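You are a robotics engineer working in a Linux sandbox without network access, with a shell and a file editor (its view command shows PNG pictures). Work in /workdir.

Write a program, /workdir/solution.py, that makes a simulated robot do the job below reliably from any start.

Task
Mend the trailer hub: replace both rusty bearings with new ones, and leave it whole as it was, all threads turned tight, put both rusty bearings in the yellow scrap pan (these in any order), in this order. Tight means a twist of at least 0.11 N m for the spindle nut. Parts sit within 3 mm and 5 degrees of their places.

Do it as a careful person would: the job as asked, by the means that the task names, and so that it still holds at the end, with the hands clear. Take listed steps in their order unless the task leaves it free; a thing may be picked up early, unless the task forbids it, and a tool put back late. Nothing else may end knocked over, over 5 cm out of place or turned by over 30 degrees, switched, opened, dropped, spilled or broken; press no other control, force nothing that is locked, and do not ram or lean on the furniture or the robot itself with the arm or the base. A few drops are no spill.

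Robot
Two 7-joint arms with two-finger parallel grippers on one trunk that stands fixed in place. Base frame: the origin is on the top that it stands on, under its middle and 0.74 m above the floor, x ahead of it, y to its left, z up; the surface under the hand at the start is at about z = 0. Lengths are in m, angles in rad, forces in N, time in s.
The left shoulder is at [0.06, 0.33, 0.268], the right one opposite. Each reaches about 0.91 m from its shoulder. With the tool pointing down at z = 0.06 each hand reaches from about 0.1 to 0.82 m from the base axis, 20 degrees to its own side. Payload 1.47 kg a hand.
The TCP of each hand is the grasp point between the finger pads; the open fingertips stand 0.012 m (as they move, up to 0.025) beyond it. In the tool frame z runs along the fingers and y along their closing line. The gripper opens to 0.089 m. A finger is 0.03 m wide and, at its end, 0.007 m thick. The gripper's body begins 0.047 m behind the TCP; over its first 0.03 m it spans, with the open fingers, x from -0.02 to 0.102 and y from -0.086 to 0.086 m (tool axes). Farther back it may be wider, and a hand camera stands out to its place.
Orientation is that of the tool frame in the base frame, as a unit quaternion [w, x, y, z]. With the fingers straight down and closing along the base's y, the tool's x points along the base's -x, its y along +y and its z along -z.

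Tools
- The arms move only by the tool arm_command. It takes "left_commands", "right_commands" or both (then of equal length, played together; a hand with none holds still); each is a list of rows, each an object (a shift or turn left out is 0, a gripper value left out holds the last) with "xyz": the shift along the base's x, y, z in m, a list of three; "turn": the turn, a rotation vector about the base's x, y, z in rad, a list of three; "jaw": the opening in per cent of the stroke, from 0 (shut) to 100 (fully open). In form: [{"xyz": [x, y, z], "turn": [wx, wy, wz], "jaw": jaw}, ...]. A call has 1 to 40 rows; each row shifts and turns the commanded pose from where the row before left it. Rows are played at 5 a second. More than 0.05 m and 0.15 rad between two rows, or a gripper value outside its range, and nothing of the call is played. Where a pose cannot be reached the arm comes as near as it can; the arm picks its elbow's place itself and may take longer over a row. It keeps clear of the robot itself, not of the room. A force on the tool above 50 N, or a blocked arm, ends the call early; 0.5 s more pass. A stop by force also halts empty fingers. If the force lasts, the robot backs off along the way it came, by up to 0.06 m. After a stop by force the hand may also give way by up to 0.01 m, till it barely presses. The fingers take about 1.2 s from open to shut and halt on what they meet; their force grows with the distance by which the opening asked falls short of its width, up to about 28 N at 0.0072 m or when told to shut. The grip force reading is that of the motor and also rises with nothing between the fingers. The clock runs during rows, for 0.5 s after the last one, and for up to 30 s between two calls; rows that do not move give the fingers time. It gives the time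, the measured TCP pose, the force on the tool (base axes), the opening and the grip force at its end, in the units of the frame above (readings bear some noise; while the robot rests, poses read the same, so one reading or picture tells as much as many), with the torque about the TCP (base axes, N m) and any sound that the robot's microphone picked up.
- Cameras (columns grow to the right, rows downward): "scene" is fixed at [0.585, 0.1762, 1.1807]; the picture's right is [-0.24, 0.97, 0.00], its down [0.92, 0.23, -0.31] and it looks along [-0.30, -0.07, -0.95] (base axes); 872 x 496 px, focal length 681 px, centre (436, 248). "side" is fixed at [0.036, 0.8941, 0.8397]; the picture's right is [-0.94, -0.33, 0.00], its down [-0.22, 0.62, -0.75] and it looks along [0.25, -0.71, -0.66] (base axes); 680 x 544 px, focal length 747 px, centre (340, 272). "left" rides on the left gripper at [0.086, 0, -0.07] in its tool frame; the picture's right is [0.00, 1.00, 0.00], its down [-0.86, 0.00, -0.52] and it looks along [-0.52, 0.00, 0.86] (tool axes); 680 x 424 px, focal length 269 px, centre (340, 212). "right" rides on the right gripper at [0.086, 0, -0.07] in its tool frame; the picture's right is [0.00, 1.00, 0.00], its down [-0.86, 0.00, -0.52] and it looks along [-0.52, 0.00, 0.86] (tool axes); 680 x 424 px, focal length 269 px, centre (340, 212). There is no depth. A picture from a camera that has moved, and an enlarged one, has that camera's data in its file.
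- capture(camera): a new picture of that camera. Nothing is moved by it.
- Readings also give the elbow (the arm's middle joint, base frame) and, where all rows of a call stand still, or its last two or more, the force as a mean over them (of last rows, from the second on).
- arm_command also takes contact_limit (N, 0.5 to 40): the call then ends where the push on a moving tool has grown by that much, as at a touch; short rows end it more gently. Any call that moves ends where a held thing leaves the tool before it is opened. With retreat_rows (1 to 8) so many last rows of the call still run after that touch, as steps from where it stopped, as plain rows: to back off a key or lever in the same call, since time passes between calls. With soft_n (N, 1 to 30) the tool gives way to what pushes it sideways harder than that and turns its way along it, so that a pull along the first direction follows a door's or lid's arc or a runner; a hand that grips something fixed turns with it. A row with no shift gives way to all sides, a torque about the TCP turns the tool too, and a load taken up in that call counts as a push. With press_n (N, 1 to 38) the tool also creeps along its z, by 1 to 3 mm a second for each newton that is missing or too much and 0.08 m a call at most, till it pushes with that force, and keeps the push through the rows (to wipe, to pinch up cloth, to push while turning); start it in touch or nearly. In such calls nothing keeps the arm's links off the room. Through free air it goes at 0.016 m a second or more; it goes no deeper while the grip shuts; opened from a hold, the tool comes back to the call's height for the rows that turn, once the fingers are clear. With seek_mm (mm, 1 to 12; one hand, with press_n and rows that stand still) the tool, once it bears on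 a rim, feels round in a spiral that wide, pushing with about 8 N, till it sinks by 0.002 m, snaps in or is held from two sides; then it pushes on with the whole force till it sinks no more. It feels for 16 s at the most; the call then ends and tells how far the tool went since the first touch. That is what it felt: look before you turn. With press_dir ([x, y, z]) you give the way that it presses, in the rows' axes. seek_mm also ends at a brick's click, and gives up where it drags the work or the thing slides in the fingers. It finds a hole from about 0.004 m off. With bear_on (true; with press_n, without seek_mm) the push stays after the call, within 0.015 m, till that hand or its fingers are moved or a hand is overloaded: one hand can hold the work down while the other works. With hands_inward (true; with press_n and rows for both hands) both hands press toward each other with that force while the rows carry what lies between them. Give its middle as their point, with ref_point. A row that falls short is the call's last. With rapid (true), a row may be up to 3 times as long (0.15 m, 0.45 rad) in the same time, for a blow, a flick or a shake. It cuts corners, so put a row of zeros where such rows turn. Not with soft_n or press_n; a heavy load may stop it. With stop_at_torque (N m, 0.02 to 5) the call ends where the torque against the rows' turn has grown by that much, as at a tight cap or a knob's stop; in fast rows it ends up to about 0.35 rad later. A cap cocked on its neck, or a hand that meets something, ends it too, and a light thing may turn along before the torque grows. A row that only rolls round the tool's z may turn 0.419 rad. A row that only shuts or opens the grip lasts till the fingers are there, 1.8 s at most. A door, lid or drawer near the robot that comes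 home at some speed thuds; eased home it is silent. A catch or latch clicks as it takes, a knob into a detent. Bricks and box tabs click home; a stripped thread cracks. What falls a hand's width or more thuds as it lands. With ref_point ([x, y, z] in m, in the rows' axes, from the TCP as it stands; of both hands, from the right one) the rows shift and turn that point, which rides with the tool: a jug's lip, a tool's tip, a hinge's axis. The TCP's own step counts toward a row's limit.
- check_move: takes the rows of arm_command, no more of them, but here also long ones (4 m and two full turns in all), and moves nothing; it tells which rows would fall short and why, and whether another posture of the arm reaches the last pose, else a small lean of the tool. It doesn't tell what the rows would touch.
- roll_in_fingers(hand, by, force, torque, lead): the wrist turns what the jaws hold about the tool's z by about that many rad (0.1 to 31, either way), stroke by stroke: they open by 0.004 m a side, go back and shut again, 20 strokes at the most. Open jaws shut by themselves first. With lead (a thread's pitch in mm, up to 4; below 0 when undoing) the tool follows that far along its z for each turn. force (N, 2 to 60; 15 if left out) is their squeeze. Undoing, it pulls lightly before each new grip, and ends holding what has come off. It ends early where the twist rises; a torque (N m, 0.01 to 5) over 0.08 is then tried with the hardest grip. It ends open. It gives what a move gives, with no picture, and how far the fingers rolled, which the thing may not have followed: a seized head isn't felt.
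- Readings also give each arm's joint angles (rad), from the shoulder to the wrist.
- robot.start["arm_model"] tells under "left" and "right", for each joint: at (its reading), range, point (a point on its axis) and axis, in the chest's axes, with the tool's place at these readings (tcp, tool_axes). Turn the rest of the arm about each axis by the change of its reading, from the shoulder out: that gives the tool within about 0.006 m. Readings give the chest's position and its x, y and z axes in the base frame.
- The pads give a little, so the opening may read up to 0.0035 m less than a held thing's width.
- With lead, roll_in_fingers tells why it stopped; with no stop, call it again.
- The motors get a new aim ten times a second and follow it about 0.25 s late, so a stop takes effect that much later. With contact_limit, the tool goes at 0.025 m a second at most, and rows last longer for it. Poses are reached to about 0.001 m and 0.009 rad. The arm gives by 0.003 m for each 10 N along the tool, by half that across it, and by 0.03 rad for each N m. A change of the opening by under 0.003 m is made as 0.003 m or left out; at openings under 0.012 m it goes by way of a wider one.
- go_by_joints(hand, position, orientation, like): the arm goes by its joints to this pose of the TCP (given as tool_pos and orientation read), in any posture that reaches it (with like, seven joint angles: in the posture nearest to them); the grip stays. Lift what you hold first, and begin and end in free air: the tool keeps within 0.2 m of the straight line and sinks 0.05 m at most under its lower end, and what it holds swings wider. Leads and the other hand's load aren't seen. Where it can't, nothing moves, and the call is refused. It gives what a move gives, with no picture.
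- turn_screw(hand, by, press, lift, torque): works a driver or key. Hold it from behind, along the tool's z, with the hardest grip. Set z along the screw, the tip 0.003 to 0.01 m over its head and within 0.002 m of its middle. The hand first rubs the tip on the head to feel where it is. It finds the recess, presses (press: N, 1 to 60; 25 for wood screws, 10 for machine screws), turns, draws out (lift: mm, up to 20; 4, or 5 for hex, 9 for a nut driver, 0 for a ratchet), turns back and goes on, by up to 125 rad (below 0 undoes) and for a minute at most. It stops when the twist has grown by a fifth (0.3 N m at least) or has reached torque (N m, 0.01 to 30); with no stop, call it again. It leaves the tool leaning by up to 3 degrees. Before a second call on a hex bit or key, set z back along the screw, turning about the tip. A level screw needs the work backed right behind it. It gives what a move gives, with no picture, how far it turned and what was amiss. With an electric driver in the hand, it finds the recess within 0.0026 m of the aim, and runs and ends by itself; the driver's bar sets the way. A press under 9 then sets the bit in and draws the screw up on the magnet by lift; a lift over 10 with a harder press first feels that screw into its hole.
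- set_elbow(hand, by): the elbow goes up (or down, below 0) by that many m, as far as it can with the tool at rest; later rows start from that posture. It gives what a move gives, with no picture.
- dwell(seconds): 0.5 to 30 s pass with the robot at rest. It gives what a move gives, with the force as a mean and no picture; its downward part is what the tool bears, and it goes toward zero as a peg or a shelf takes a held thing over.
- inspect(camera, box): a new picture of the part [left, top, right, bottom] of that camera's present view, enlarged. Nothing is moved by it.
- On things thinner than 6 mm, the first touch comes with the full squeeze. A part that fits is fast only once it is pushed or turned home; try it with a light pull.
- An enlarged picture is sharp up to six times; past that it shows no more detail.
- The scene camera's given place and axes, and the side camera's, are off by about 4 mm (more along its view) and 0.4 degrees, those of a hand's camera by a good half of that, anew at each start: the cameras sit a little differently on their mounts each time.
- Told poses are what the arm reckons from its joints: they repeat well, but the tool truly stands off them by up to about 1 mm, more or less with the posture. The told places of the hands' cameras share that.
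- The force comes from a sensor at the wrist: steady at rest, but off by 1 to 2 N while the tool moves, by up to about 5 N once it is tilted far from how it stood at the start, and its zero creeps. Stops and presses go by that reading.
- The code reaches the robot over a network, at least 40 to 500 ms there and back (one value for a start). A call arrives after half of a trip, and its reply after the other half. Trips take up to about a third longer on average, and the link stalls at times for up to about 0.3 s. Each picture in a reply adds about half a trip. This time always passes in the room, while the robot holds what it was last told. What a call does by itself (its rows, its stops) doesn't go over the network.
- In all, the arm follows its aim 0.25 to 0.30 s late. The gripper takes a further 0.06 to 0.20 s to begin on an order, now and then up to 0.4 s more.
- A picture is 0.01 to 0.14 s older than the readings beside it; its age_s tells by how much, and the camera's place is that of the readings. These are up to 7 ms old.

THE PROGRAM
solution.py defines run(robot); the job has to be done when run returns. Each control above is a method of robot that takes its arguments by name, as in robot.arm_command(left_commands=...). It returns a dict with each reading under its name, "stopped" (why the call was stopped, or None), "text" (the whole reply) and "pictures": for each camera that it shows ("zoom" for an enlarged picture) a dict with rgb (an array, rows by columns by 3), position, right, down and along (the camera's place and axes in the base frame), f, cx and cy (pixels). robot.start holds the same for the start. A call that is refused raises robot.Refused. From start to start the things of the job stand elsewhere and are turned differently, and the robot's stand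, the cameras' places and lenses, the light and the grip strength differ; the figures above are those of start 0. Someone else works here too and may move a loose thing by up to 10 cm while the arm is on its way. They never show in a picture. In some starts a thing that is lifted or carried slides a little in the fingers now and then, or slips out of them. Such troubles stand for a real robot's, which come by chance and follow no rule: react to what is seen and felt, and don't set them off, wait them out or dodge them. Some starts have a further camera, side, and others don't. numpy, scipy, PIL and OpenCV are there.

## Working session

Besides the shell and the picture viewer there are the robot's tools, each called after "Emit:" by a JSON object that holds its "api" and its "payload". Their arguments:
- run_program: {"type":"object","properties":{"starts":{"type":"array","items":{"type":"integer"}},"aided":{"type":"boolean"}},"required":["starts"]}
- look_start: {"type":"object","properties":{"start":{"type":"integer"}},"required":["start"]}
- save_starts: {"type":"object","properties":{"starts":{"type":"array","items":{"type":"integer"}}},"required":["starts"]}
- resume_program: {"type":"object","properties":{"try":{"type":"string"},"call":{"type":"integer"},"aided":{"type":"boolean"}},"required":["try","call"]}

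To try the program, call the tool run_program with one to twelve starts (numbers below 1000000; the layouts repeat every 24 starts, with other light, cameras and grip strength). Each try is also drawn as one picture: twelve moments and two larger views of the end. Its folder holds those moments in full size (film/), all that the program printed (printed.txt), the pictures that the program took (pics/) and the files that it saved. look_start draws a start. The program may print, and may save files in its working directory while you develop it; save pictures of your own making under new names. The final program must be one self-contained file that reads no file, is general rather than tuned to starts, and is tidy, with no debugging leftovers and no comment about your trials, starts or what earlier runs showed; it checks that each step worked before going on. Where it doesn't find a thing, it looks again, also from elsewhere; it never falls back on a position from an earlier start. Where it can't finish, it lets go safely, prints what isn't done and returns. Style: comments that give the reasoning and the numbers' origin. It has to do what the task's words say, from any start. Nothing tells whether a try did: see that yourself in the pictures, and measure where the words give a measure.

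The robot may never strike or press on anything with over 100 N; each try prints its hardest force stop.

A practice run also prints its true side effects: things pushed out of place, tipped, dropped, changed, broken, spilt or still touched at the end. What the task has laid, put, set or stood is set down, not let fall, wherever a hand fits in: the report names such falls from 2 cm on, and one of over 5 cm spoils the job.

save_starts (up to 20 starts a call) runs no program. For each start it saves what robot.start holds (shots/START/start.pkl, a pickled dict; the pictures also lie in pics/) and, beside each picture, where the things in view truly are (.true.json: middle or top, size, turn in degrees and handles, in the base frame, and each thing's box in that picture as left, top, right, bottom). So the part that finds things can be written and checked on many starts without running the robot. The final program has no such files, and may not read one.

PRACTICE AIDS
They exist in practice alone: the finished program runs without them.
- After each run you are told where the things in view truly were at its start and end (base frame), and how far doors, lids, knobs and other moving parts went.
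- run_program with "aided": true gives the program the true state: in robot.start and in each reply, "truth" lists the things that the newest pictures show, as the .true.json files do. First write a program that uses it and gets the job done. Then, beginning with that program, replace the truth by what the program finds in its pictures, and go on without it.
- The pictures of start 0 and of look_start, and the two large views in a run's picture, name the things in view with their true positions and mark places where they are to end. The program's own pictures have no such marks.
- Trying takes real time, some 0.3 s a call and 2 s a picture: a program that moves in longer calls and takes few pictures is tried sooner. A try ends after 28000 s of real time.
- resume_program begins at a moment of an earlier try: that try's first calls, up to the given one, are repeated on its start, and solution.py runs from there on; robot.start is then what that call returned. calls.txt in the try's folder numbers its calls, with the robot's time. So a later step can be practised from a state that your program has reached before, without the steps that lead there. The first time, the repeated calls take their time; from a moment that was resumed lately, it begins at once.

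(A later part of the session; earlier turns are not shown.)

Emit:
{"api": "run_program", "payload": {"starts": [88,93,95,96,97,98,99,100,101,102,103,104], "aided": true}}

```text
start 88: the program ran to its end; ended at 713 s after 312 calls; force stops 0; side effects: none; picture: runs/037_start88/film.png
truly, at the start (base frame, m): new blue bearing middle [0.199, 0.071, 0.026], turned 155.0 degrees; new blue bearing middle [0.293, -0.223, 0.024], turned -139.0 degrees; hub body middle [0.24, 0.25, 0.1], turned -90.0 degrees; dust cap middle [0.24, 0.25, 0.144], turned -90.0 degrees; yellow scrap pan inside top [0.54, -0.27, 0.004], turned -90.0 degrees; hub leaflet middle [0.559, 0.218, 0.133], turned -95.0 degrees; axle stand middle [0.24, 0.25, 0.085], turned -90.0 degrees; hub board middle [0.28, 0.0, 0.009], turned -90.0 degrees
truly, at the end (base frame, m): new blue bearing middle [0.198, 0.07, 0.026], turned 154.0 degrees; new blue bearing middle [0.293, -0.223, 0.024], turned -139.0 degrees; brass spacer middle [0.24, 0.249, 0.102], turned -90.0 degrees; hub body middle [0.239, 0.249, 0.1], turned -90.0 degrees; thrust washer middle [0.303, 0.051, 0.02], turned -76.0 degrees; spindle nut middle [0.34, -0.041, 0.025], turned 52.0 degrees; dust cap middle [0.259, -0.021, 0.042], turned -90.0 degrees; rusty bearing middle [0.28, -0.101, 0.026], turned -90.0 degrees; yellow scrap pan inside top [0.54, -0.27, 0.004], turned -90.0 degrees
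Trouble: dropped on purpose.
Trouble: there is no room to put the hub body down.
Trouble: there is no room to put the hub body down.
Trouble: there is no room to put the hub body down.
Trouble: there is no room to put the hub body down.
Trouble: there is no room to put the hub body down.
Trouble: there is no room to put the hub body down.
Trouble: there is no room to put the hub body down.
Trouble: there is no room to put the hub body down.
Giving up: there is no room to put the hub body down.
Not done: taking the hub body off; taking the spacer off; taking the rusty inner bearing off; fitting the new inner bearing; fitting the spacer; fitting the hub body; fitting the new outer bearing; fitting the washer; fitting the spindle nut; fitting the dust cap; putting the rusty inner bearing in the pan; putting the rusty outer bearing in the pan; a last look at the pan, with the hands drawn back

start 93: the program ran to its end; ended at 2887 s after 1238 calls; force stops 0; side effects: none; picture: runs/037_start93/film.png
truly, at the start (base frame, m): new blue bearing middle [0.281, -0.267, 0.024], turned 157.0 degrees; new blue bearing middle [0.191, -0.085, 0.026], turned 126.0 degrees; hub body middle [0.24, 0.25, 0.1], turned -90.0 degrees; dust cap middle [0.24, 0.25, 0.144], turned -90.0 degrees; yellow scrap pan inside top [0.54, -0.27, 0.004], turned -90.0 degrees; hub leaflet middle [0.543, 0.193, 0.133], turned -79.0 degrees; axle stand middle [0.24, 0.25, 0.085], turned -90.0 degrees; hub board middle [0.28, 0.0, 0.009], turned -90.0 degrees
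truly, at the end (base frame, m): new blue bearing middle [0.242, 0.249, 0.128], turned -150.0 degrees; new blue bearing middle [0.242, 0.249, 0.076], turned 130.0 degrees; hub body middle [0.241, 0.249, 0.1], turned 177.0 degrees; thrust washer middle [0.241, 0.25, 0.14], turned -70.0 degrees; spindle nut middle [0.242, 0.249, 0.15], turned -74.0 degrees; dust cap middle [0.241, 0.249, 0.144], turned 130.0 degrees; rusty bearing middle [0.548, -0.293, 0.013], turned 165.0 degrees; rusty bearing middle [0.548, -0.237, 0.013], turned -75.0 degrees; yellow scrap pan inside top [0.54, -0.27, 0.004], turned -90.0 degrees
Trouble: dropped on purpose.
Trouble: dropped on purpose.
Trouble: the left hand fell short of its place.
Trouble: dropped on purpose.
Trouble: dropped on purpose.
The hub is mended and both rusty bearings are in the pan.

start 95: the program ran to its end; ended at 2597 s after 1213 calls; force stops 0; side effects: none; picture: runs/037_start95/film.png
truly, at the start (base frame, m): new blue bearing middle [0.236, -0.004, 0.026], turned -24.0 degrees; new blue bearing middle [0.205, -0.223, 0.024], turned -36.0 degrees; hub body middle [0.24, 0.25, 0.1], turned -90.0 degrees; dust cap middle [0.24, 0.25, 0.144], turned -90.0 degrees; yellow scrap pan inside top [0.54, -0.27, 0.004], turned -90.0 degrees; axle stand middle [0.24, 0.25, 0.085], turned -90.0 degrees; hub leaflet middle [0.561, 0.175, 0.133], turned -81.0 degrees; hub board middle [0.28, 0.0, 0.009], turned -90.0 degrees
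truly, at the end (base frame, m): new blue bearing middle [0.242, 0.249, 0.076], turned -159.0 degrees; new blue bearing middle [0.242, 0.249, 0.128], turned 27.0 degrees; hub body middle [0.242, 0.249, 0.1], turned -90.0 degrees; thrust washer middle [0.242, 0.249, 0.14], turned -75.0 degrees; spindle nut middle [0.242, 0.249, 0.151], turned -179.0 degrees; dust cap middle [0.242, 0.249, 0.144], turned 170.0 degrees; rusty bearing middle [0.544, -0.292, 0.013], turned -149.0 degrees; rusty bearing middle [0.544, -0.237, 0.013], turned -83.0 degrees; yellow scrap pan inside top [0.54, -0.27, 0.004], turned -90.0 degrees
Trouble: dropped on purpose.
Trouble: dropped on purpose.
Trouble: the spindle nut is not where it was.
Trouble: the spindle nut left the fingers.
Trouble: the dust cap left the fingers.
The hub is mended and both rusty bearings are in the pan.

start 96: the program ran to its end; ended at 2157 s after 962 calls; force stops 0; side effects: none; picture: runs/037_start96/film.png
truly, at the start (base frame, m): new blue bearing middle [0.226, 0.197, 0.026], turned -138.0 degrees; new blue bearing middle [0.308, -0.186, 0.024], turned 92.0 degrees; hub body middle [0.24, 0.35, 0.1], turned -90.0 degrees; dust cap middle [0.24, 0.35, 0.144], turned -90.0 degrees; yellow scrap pan inside top [0.54, -0.17, 0.004], turned -90.0 degrees; hub leaflet middle [0.546, 0.211, 0.133], turned -100.0 degrees; axle stand middle [0.24, 0.35, 0.085], turned -90.0 degrees; hub board middle [0.28, 0.1, 0.009], turned -90.0 degrees; yellow scrap pan middle [0.54, -0.17, 0.014], turned -90.0 degrees
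truly, at the end (base frame, m): new blue bearing middle [0.239, 0.35, 0.076], turned 103.0 degrees; new blue bearing middle [0.239, 0.35, 0.128], turned 165.0 degrees; hub body middle [0.24, 0.349, 0.1], turned 179.0 degrees; thrust washer middle [0.239, 0.349, 0.14], turned -92.0 degrees; spindle nut middle [0.24, 0.35, 0.15], turned -33.0 degrees; dust cap middle [0.24, 0.349, 0.144], turned -60.0 degrees; rusty bearing middle [0.539, -0.137, 0.013], turned -105.0 degrees; rusty bearing middle [0.539, -0.201, 0.013], turned -135.0 degrees; yellow scrap pan inside top [0.54, -0.17, 0.004], turned -90.0 degrees
Trouble: dropped on purpose.
Trouble: dropped on purpose.
Trouble: the new outer bearing is not where it was.
The hub is mended and both rusty bearings are in the pan.

start 97: the program ran to its end; ended at 1986 s after 1104 calls; force stops 0; side effects: none; picture: runs/037_start97/film.png
truly, at the start (base frame, m): new blue bearing middle [0.254, -0.175, 0.024], turned 45.0 degrees; new blue bearing middle [0.246, -0.062, 0.026], turned 108.0 degrees; hub body middle [0.24, 0.25, 0.1], turned -90.0 degrees; dust cap middle [0.24, 0.25, 0.144], turned -90.0 degrees; yellow scrap pan inside top [0.54, -0.27, 0.004], turned -90.0 degrees; hub leaflet middle [0.532, 0.238, 0.133], turned -82.0 degrees; axle stand middle [0.24, 0.25, 0.085], turned -90.0 degrees; hub board middle [0.28, 0.0, 0.009], turned -90.0 degrees
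truly, at the end (base frame, m): new blue bearing middle [0.239, 0.252, 0.128], turned 97.0 degrees; new blue bearing middle [0.24, 0.251, 0.076], turned 87.0 degrees; hub body middle [0.239, 0.252, 0.1], turned -93.0 degrees; thrust washer middle [0.239, 0.252, 0.14], turned -86.0 degrees; spindle nut middle [0.239, 0.251, 0.15], turned -79.0 degrees; dust cap middle [0.239, 0.252, 0.144], turned -75.0 degrees; rusty bearing middle [0.545, -0.294, 0.013], turned -119.0 degrees; rusty bearing middle [0.543, -0.237, 0.013], turned -44.0 degrees; yellow scrap pan inside top [0.54, -0.27, 0.004], turned -90.0 degrees
Trouble: dropped on purpose.
Trouble: dropped on purpose.
Trouble: the spindle nut left the fingers.
Trouble: dropped on purpose.
The hub is mended and both rusty bearings are in the pan.

start 98: the program ran to its end; ended at 2257 s after 1005 calls; force stops 0; side effects: none; picture: runs/037_start98/film.png
truly, at the start (base frame, m): new blue bearing middle [0.328, -0.108, 0.026], turned -158.0 degrees; new blue bearing middle [0.208, -0.092, 0.026], turned 151.0 degrees; hub body middle [0.24, 0.25, 0.1], turned -90.0 degrees; dust cap middle [0.24, 0.25, 0.144], turned -90.0 degrees; yellow scrap pan inside top [0.54, -0.27, 0.004], turned -90.0 degrees; hub leaflet middle [0.544, 0.214, 0.133], turned -85.0 degrees; axle stand middle [0.24, 0.25, 0.085], turned -90.0 degrees; hub board middle [0.28, 0.0, 0.009], turned -90.0 degrees
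truly, at the end (base frame, m): new blue bearing middle [0.242, 0.248, 0.128], turned -155.0 degrees; new blue bearing middle [0.242, 0.248, 0.076], turned 73.0 degrees; hub body middle [0.241, 0.248, 0.1], turned -3.0 degrees; thrust washer middle [0.242, 0.248, 0.14], turned -57.0 degrees; spindle nut middle [0.242, 0.248, 0.15], turned -94.0 degrees; dust cap middle [0.241, 0.248, 0.144], turned -75.0 degrees; rusty bearing middle [0.545, -0.292, 0.013], turned -118.0 degrees; rusty bearing middle [0.544, -0.236, 0.013], turned -89.0 degrees; yellow scrap pan inside top [0.54, -0.27, 0.004], turned -90.0 degrees
Trouble: the spindle nut left the fingers.
Trouble: the spindle nut left the fingers.
Trouble: the left hand met something on its way.
Trouble: dropped on purpose.
Trouble: dropped on purpose.
The hub is mended and both rusty bearings are in the pan.

start 99: the program ran to its end; ended at 1904 s after 943 calls; force stops 0; side effects: none; picture: runs/037_start99/film.png
truly, at the start (base frame, m): new blue bearing middle [0.301, -0.25, 0.019], turned 41.0 degrees; new blue bearing middle [0.236, 0.12, 0.026], turned 89.0 degrees; hub body middle [0.24, 0.35, 0.1], turned -90.0 degrees; dust cap middle [0.24, 0.35, 0.144], turned -90.0 degrees; yellow scrap pan inside top [0.54, -0.17, 0.004], turned -90.0 degrees; hub leaflet middle [0.519, 0.245, 0.133], turned -93.0 degrees; axle stand middle [0.24, 0.35, 0.085], turned -90.0 degrees; hub board middle [0.28, 0.1, 0.009], turned -90.0 degrees; yellow scrap pan middle [0.54, -0.17, 0.014], turned -90.0 degrees
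truly, at the end (base frame, m): new blue bearing middle [0.241, 0.351, 0.128], turned -120.0 degrees; new blue bearing middle [0.241, 0.351, 0.076], turned 164.0 degrees; hub body middle [0.241, 0.351, 0.1], turned 88.0 degrees; thrust washer middle [0.241, 0.351, 0.14], turned -77.0 degrees; spindle nut middle [0.241, 0.35, 0.15], turned -24.0 degrees; dust cap middle [0.241, 0.351, 0.144], turned -44.0 degrees; rusty bearing middle [0.539, -0.137, 0.013], turned -103.0 degrees; rusty bearing middle [0.54, -0.2, 0.013], turned -104.0 degrees; yellow scrap pan inside top [0.54, -0.17, 0.004], turned -90.0 degrees
Trouble: dropped on purpose.
Trouble: dropped on purpose.
The hub is mended and both rusty bearings are in the pan.

start 100: the program ran to its end; ended at 4507 s after 1437 calls; force stops 0; side effects: none; picture: runs/037_start100/film.png
truly, at the start (base frame, m): new blue bearing middle [0.324, -0.109, 0.026], turned 103.0 degrees; new blue bearing middle [0.159, -0.278, 0.018], turned 17.0 degrees; hub body middle [0.24, 0.25, 0.1], turned -90.0 degrees; dust cap middle [0.24, 0.25, 0.144], turned -90.0 degrees; yellow scrap pan inside top [0.54, -0.27, 0.004], turned -90.0 degrees; axle stand middle [0.24, 0.25, 0.085], turned -90.0 degrees; hub leaflet middle [0.514, 0.078, 0.133], turned -88.0 degrees; hub board middle [0.28, 0.0, 0.009], turned -90.0 degrees; yellow scrap pan middle [0.54, -0.27, 0.014], turned -90.0 degrees
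truly, at the end (base frame, m): new blue bearing middle [0.324, -0.109, 0.026], turned 103.0 degrees; new blue bearing middle [0.159, -0.278, 0.018], turned 17.0 degrees; hub body middle [0.24, 0.25, 0.1], turned -90.0 degrees; dust cap middle [0.24, 0.25, 0.144], turned -90.0 degrees; yellow scrap pan inside top [0.54, -0.27, 0.004], turned -90.0 degrees
Trouble: the new outer bearing is not to be found.
Trouble: the new outer bearing is not to be found.
Trouble: the new outer bearing is not to be found.
Trouble: the new outer bearing is not to be found.
Trouble: the new outer bearing is not to be found.
Giving up: time.
Not done: finding the new outer bearing; noting how the table looks; taking the dust cap off; taking the spindle nut off; taking the washer off; taking the rusty outer bearing off; taking the hub body off; taking the spacer off; taking the rusty inner bearing off; fitting the new inner bearing; fitting the spacer; fitting the hub body; fitting the new outer bearing; fitting the washer; fitting the spindle nut; fitting the dust cap; putting the rusty inner bearing in the pan; putting the rusty outer bearing in the pan; a last look at the pan, with the hands drawn back

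start 101: the program ran to its end; ended at 2106 s after 1047 calls; force stops 0; side effects: none; picture: runs/037_start101/film.png
truly, at the start (base frame, m): new blue bearing middle [0.162, -0.064, 0.02], turned 101.0 degrees; new blue bearing middle [0.259, -0.083, 0.026], turned 110.0 degrees; hub body middle [0.24, 0.25, 0.1], turned -90.0 degrees; dust cap middle [0.24, 0.25, 0.144], turned -90.0 degrees; yellow scrap pan inside top [0.54, -0.27, 0.004], turned -90.0 degrees; hub leaflet middle [0.548, 0.173, 0.133], turned -103.0 degrees; axle stand middle [0.24, 0.25, 0.085], turned -90.0 degrees; hub board middle [0.28, 0.0, 0.009], turned -90.0 degrees
truly, at the end (base frame, m): new blue bearing middle [0.242, 0.249, 0.076], turned 71.0 degrees; new blue bearing middle [0.242, 0.249, 0.128], turned 139.0 degrees; hub body middle [0.242, 0.249, 0.1], turned -90.0 degrees; thrust washer middle [0.241, 0.249, 0.14], turned -72.0 degrees; spindle nut middle [0.241, 0.249, 0.151], turned -117.0 degrees; dust cap middle [0.242, 0.249, 0.144], turned -75.0 degrees; rusty bearing middle [0.539, -0.292, 0.013], turned 166.0 degrees; rusty bearing middle [0.539, -0.236, 0.013], turned -126.0 degrees; yellow scrap pan inside top [0.54, -0.27, 0.004], turned -90.0 degrees
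Trouble: dropped on purpose.
Trouble: dropped on purpose.
Trouble: dropped on purpose.
Trouble: dropped on purpose.
Trouble: the washer is not where it was.
The hub is mended and both rusty bearings are in the pan.

start 102: the program ran to its end; ended at 1865 s after 1009 calls; force stops 0; side effects: none; picture: runs/037_start102/film.png
truly, at the start (base frame, m): new blue bearing middle [0.187, -0.325, 0.024], turned 75.0 degrees; new blue bearing middle [0.316, -0.216, 0.024], turned -128.0 degrees; hub body middle [0.24, 0.25, 0.1], turned -90.0 degrees; dust cap middle [0.24, 0.25, 0.144], turned -90.0 degrees; yellow scrap pan inside top [0.54, -0.27, 0.004], turned -90.0 degrees; hub leaflet middle [0.551, 0.205, 0.133], turned -97.0 degrees; axle stand middle [0.24, 0.25, 0.085], turned -90.0 degrees; hub board middle [0.28, 0.0, 0.009], turned -90.0 degrees; yellow scrap pan middle [0.54, -0.27, 0.014], turned -90.0 degrees
truly, at the end (base frame, m): new blue bearing middle [0.24, 0.25, 0.128], turned -113.0 degrees; hub body middle [0.24, 0.25, 0.1], turned -91.0 degrees; thrust washer middle [0.24, 0.251, 0.14], turned -63.0 degrees; spindle nut middle [0.24, 0.25, 0.15], turned -62.0 degrees; dust cap middle [0.24, 0.25, 0.144], turned -71.0 degrees; rusty bearing middle [0.542, -0.293, 0.013], turned -165.0 degrees; rusty bearing middle [0.541, -0.238, 0.013], turned -45.0 degrees; yellow scrap pan inside top [0.54, -0.27, 0.004], turned -90.0 degrees
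Trouble: dropped on purpose.
Trouble: dropped on purpose.
Trouble: dropped on purpose.
Trouble: the new outer bearing left the fingers.
Trouble: the washer left the fingers.
The hub is mended and both rusty bearings are in the pan.

start 103: the program ran to its end; ended at 1934 s after 840 calls; force stops 0; side effects: none; picture: runs/037_start103/film.png
truly, at the start (base frame, m): new blue bearing middle [0.336, -0.123, 0.026], turned 90.0 degrees; new blue bearing middle [0.202, -0.168, 0.024], turned 27.0 degrees; hub body middle [0.24, 0.25, 0.1], turned -90.0 degrees; dust cap middle [0.24, 0.25, 0.144], turned -90.0 degrees; yellow scrap pan inside top [0.54, -0.27, 0.004], turned -90.0 degrees; hub leaflet middle [0.517, 0.187, 0.133], turned -86.0 degrees; yellow scrap pan middle [0.54, -0.27, 0.014], turned -90.0 degrees; axle stand middle [0.24, 0.25, 0.085], turned -90.0 degrees; charger switch middle [0.88, 0.102, 0.387], turned to -0.0 degrees (shut 0.0, open 50.0); hub board middle [0.28, 0.0, 0.009], turned -90.0 degrees
truly, at the end (base frame, m): new blue bearing middle [0.336, -0.123, 0.026], turned 90.0 degrees; new blue bearing middle [0.239, 0.251, 0.076], turned 40.0 degrees; brass spacer middle [0.219, -0.079, 0.038], turned 123.0 degrees; hub body middle [0.219, 0.079, 0.044], turned -120.0 degrees; thrust washer middle [0.216, -0.101, 0.02], turned 56.0 degrees; spindle nut middle [0.34, 0.105, 0.025], turned 47.0 degrees; dust cap middle [0.338, 0.019, 0.042], turned -89.0 degrees; rusty bearing middle [0.339, -0.201, 0.024], turned -87.0 degrees; rusty bearing middle [0.258, -0.021, 0.026], turned -90.0 degrees; yellow scrap pan inside top [0.54, -0.27, 0.004], turned -90.0 degrees
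truly, parts that move: charger switch turns from 0 (shut) to 50 (open) degrees: -0 at the start, -0 to -0 on the way, -0 at the end
Trouble: dropped on purpose.
Trouble: dropped on purpose.
Trouble: the washer does not come to stand where it should.
Trouble: dropped on purpose.
Trouble: the spacer is not where it was.
Trouble: dropped on purpose.
Trouble: the spacer is not where it was.
Trouble: the spacer is not where it was.
Trouble: the spacer is not where it was.
Trouble: the spacer is not where it was.
Trouble: the spacer is not where it was.
Trouble: the spacer is not where it was.
Trouble: the spacer is not where it was.
Trouble: the spacer is not where it was.
Giving up: the spacer is not where it was.
Not done: fitting the spacer; fitting the hub body; fitting the new outer bearing; fitting the washer; fitting the spindle nut; fitting the dust cap; putting the rusty inner bearing in the pan; putting the rusty outer bearing in the pan; a last look at the pan, with the hands drawn back

start 104: the program ran to its end; ended at 1260 s after 558 calls; force stops 0; side effects: none; picture: runs/037_start104/film.png
truly, at the start (base frame, m): new blue bearing middle [0.201, -0.05, 0.026], turned -3.0 degrees; new blue bearing middle [0.331, -0.243, 0.024], turned 123.0 degrees; hub body middle [0.24, 0.25, 0.1], turned -90.0 degrees; dust cap middle [0.24, 0.25, 0.144], turned -90.0 degrees; yellow scrap pan inside top [0.54, -0.27, 0.004], turned -90.0 degrees; axle stand middle [0.24, 0.25, 0.085], turned -90.0 degrees; hub leaflet middle [0.539, 0.103, 0.133], turned -91.0 degrees; hub board middle [0.28, 0.0, 0.009], turned -90.0 degrees; yellow scrap pan middle [0.54, -0.27, 0.014], turned -90.0 degrees
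truly, at the end (base frame, m): new blue bearing middle [0.351, 0.203, 0.036], turned -118.0 degrees; new blue bearing middle [0.331, -0.243, 0.024], turned 123.0 degrees; brass spacer middle [0.363, 0.238, 0.032], turned -90.0 degrees; hub body middle [0.221, 0.077, 0.044], turned -118.0 degrees; thrust washer middle [0.28, -0.062, 0.02], turned -90.0 degrees; spindle nut middle [0.342, 0.096, 0.025], turned 38.0 degrees; dust cap middle [0.341, 0.017, 0.042], turned -89.0 degrees; rusty bearing middle [0.28, -0.183, 0.024], turned -90.0 degrees; rusty bearing middle [0.341, -0.103, 0.026], turned -90.0 degrees; yellow scrap pan inside top [0.54, -0.27, 0.004], turned -90.0 degrees
Trouble: dropped on purpose.
Trouble: no hand gets at the new inner bearing.
Trouble: no hand gets at the new inner bearing.
Trouble: no hand gets at the new inner bearing.
Trouble: no hand gets at the new inner bearing.
Trouble: no hand gets at the new inner bearing.
Trouble: no hand gets at the new inner bearing.
Trouble: no hand gets at the new inner bearing.
Giving up: no hand gets at the new inner bearing.
Not done: fitting the new inner bearing; fitting the spacer; fitting the hub body; fitting the new outer bearing; fitting the washer; fitting the spindle nut; fitting the dust cap; putting the rusty inner bearing in the pan; putting the rusty outer bearing in the pan; a last look at the pan, with the hands drawn back
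```

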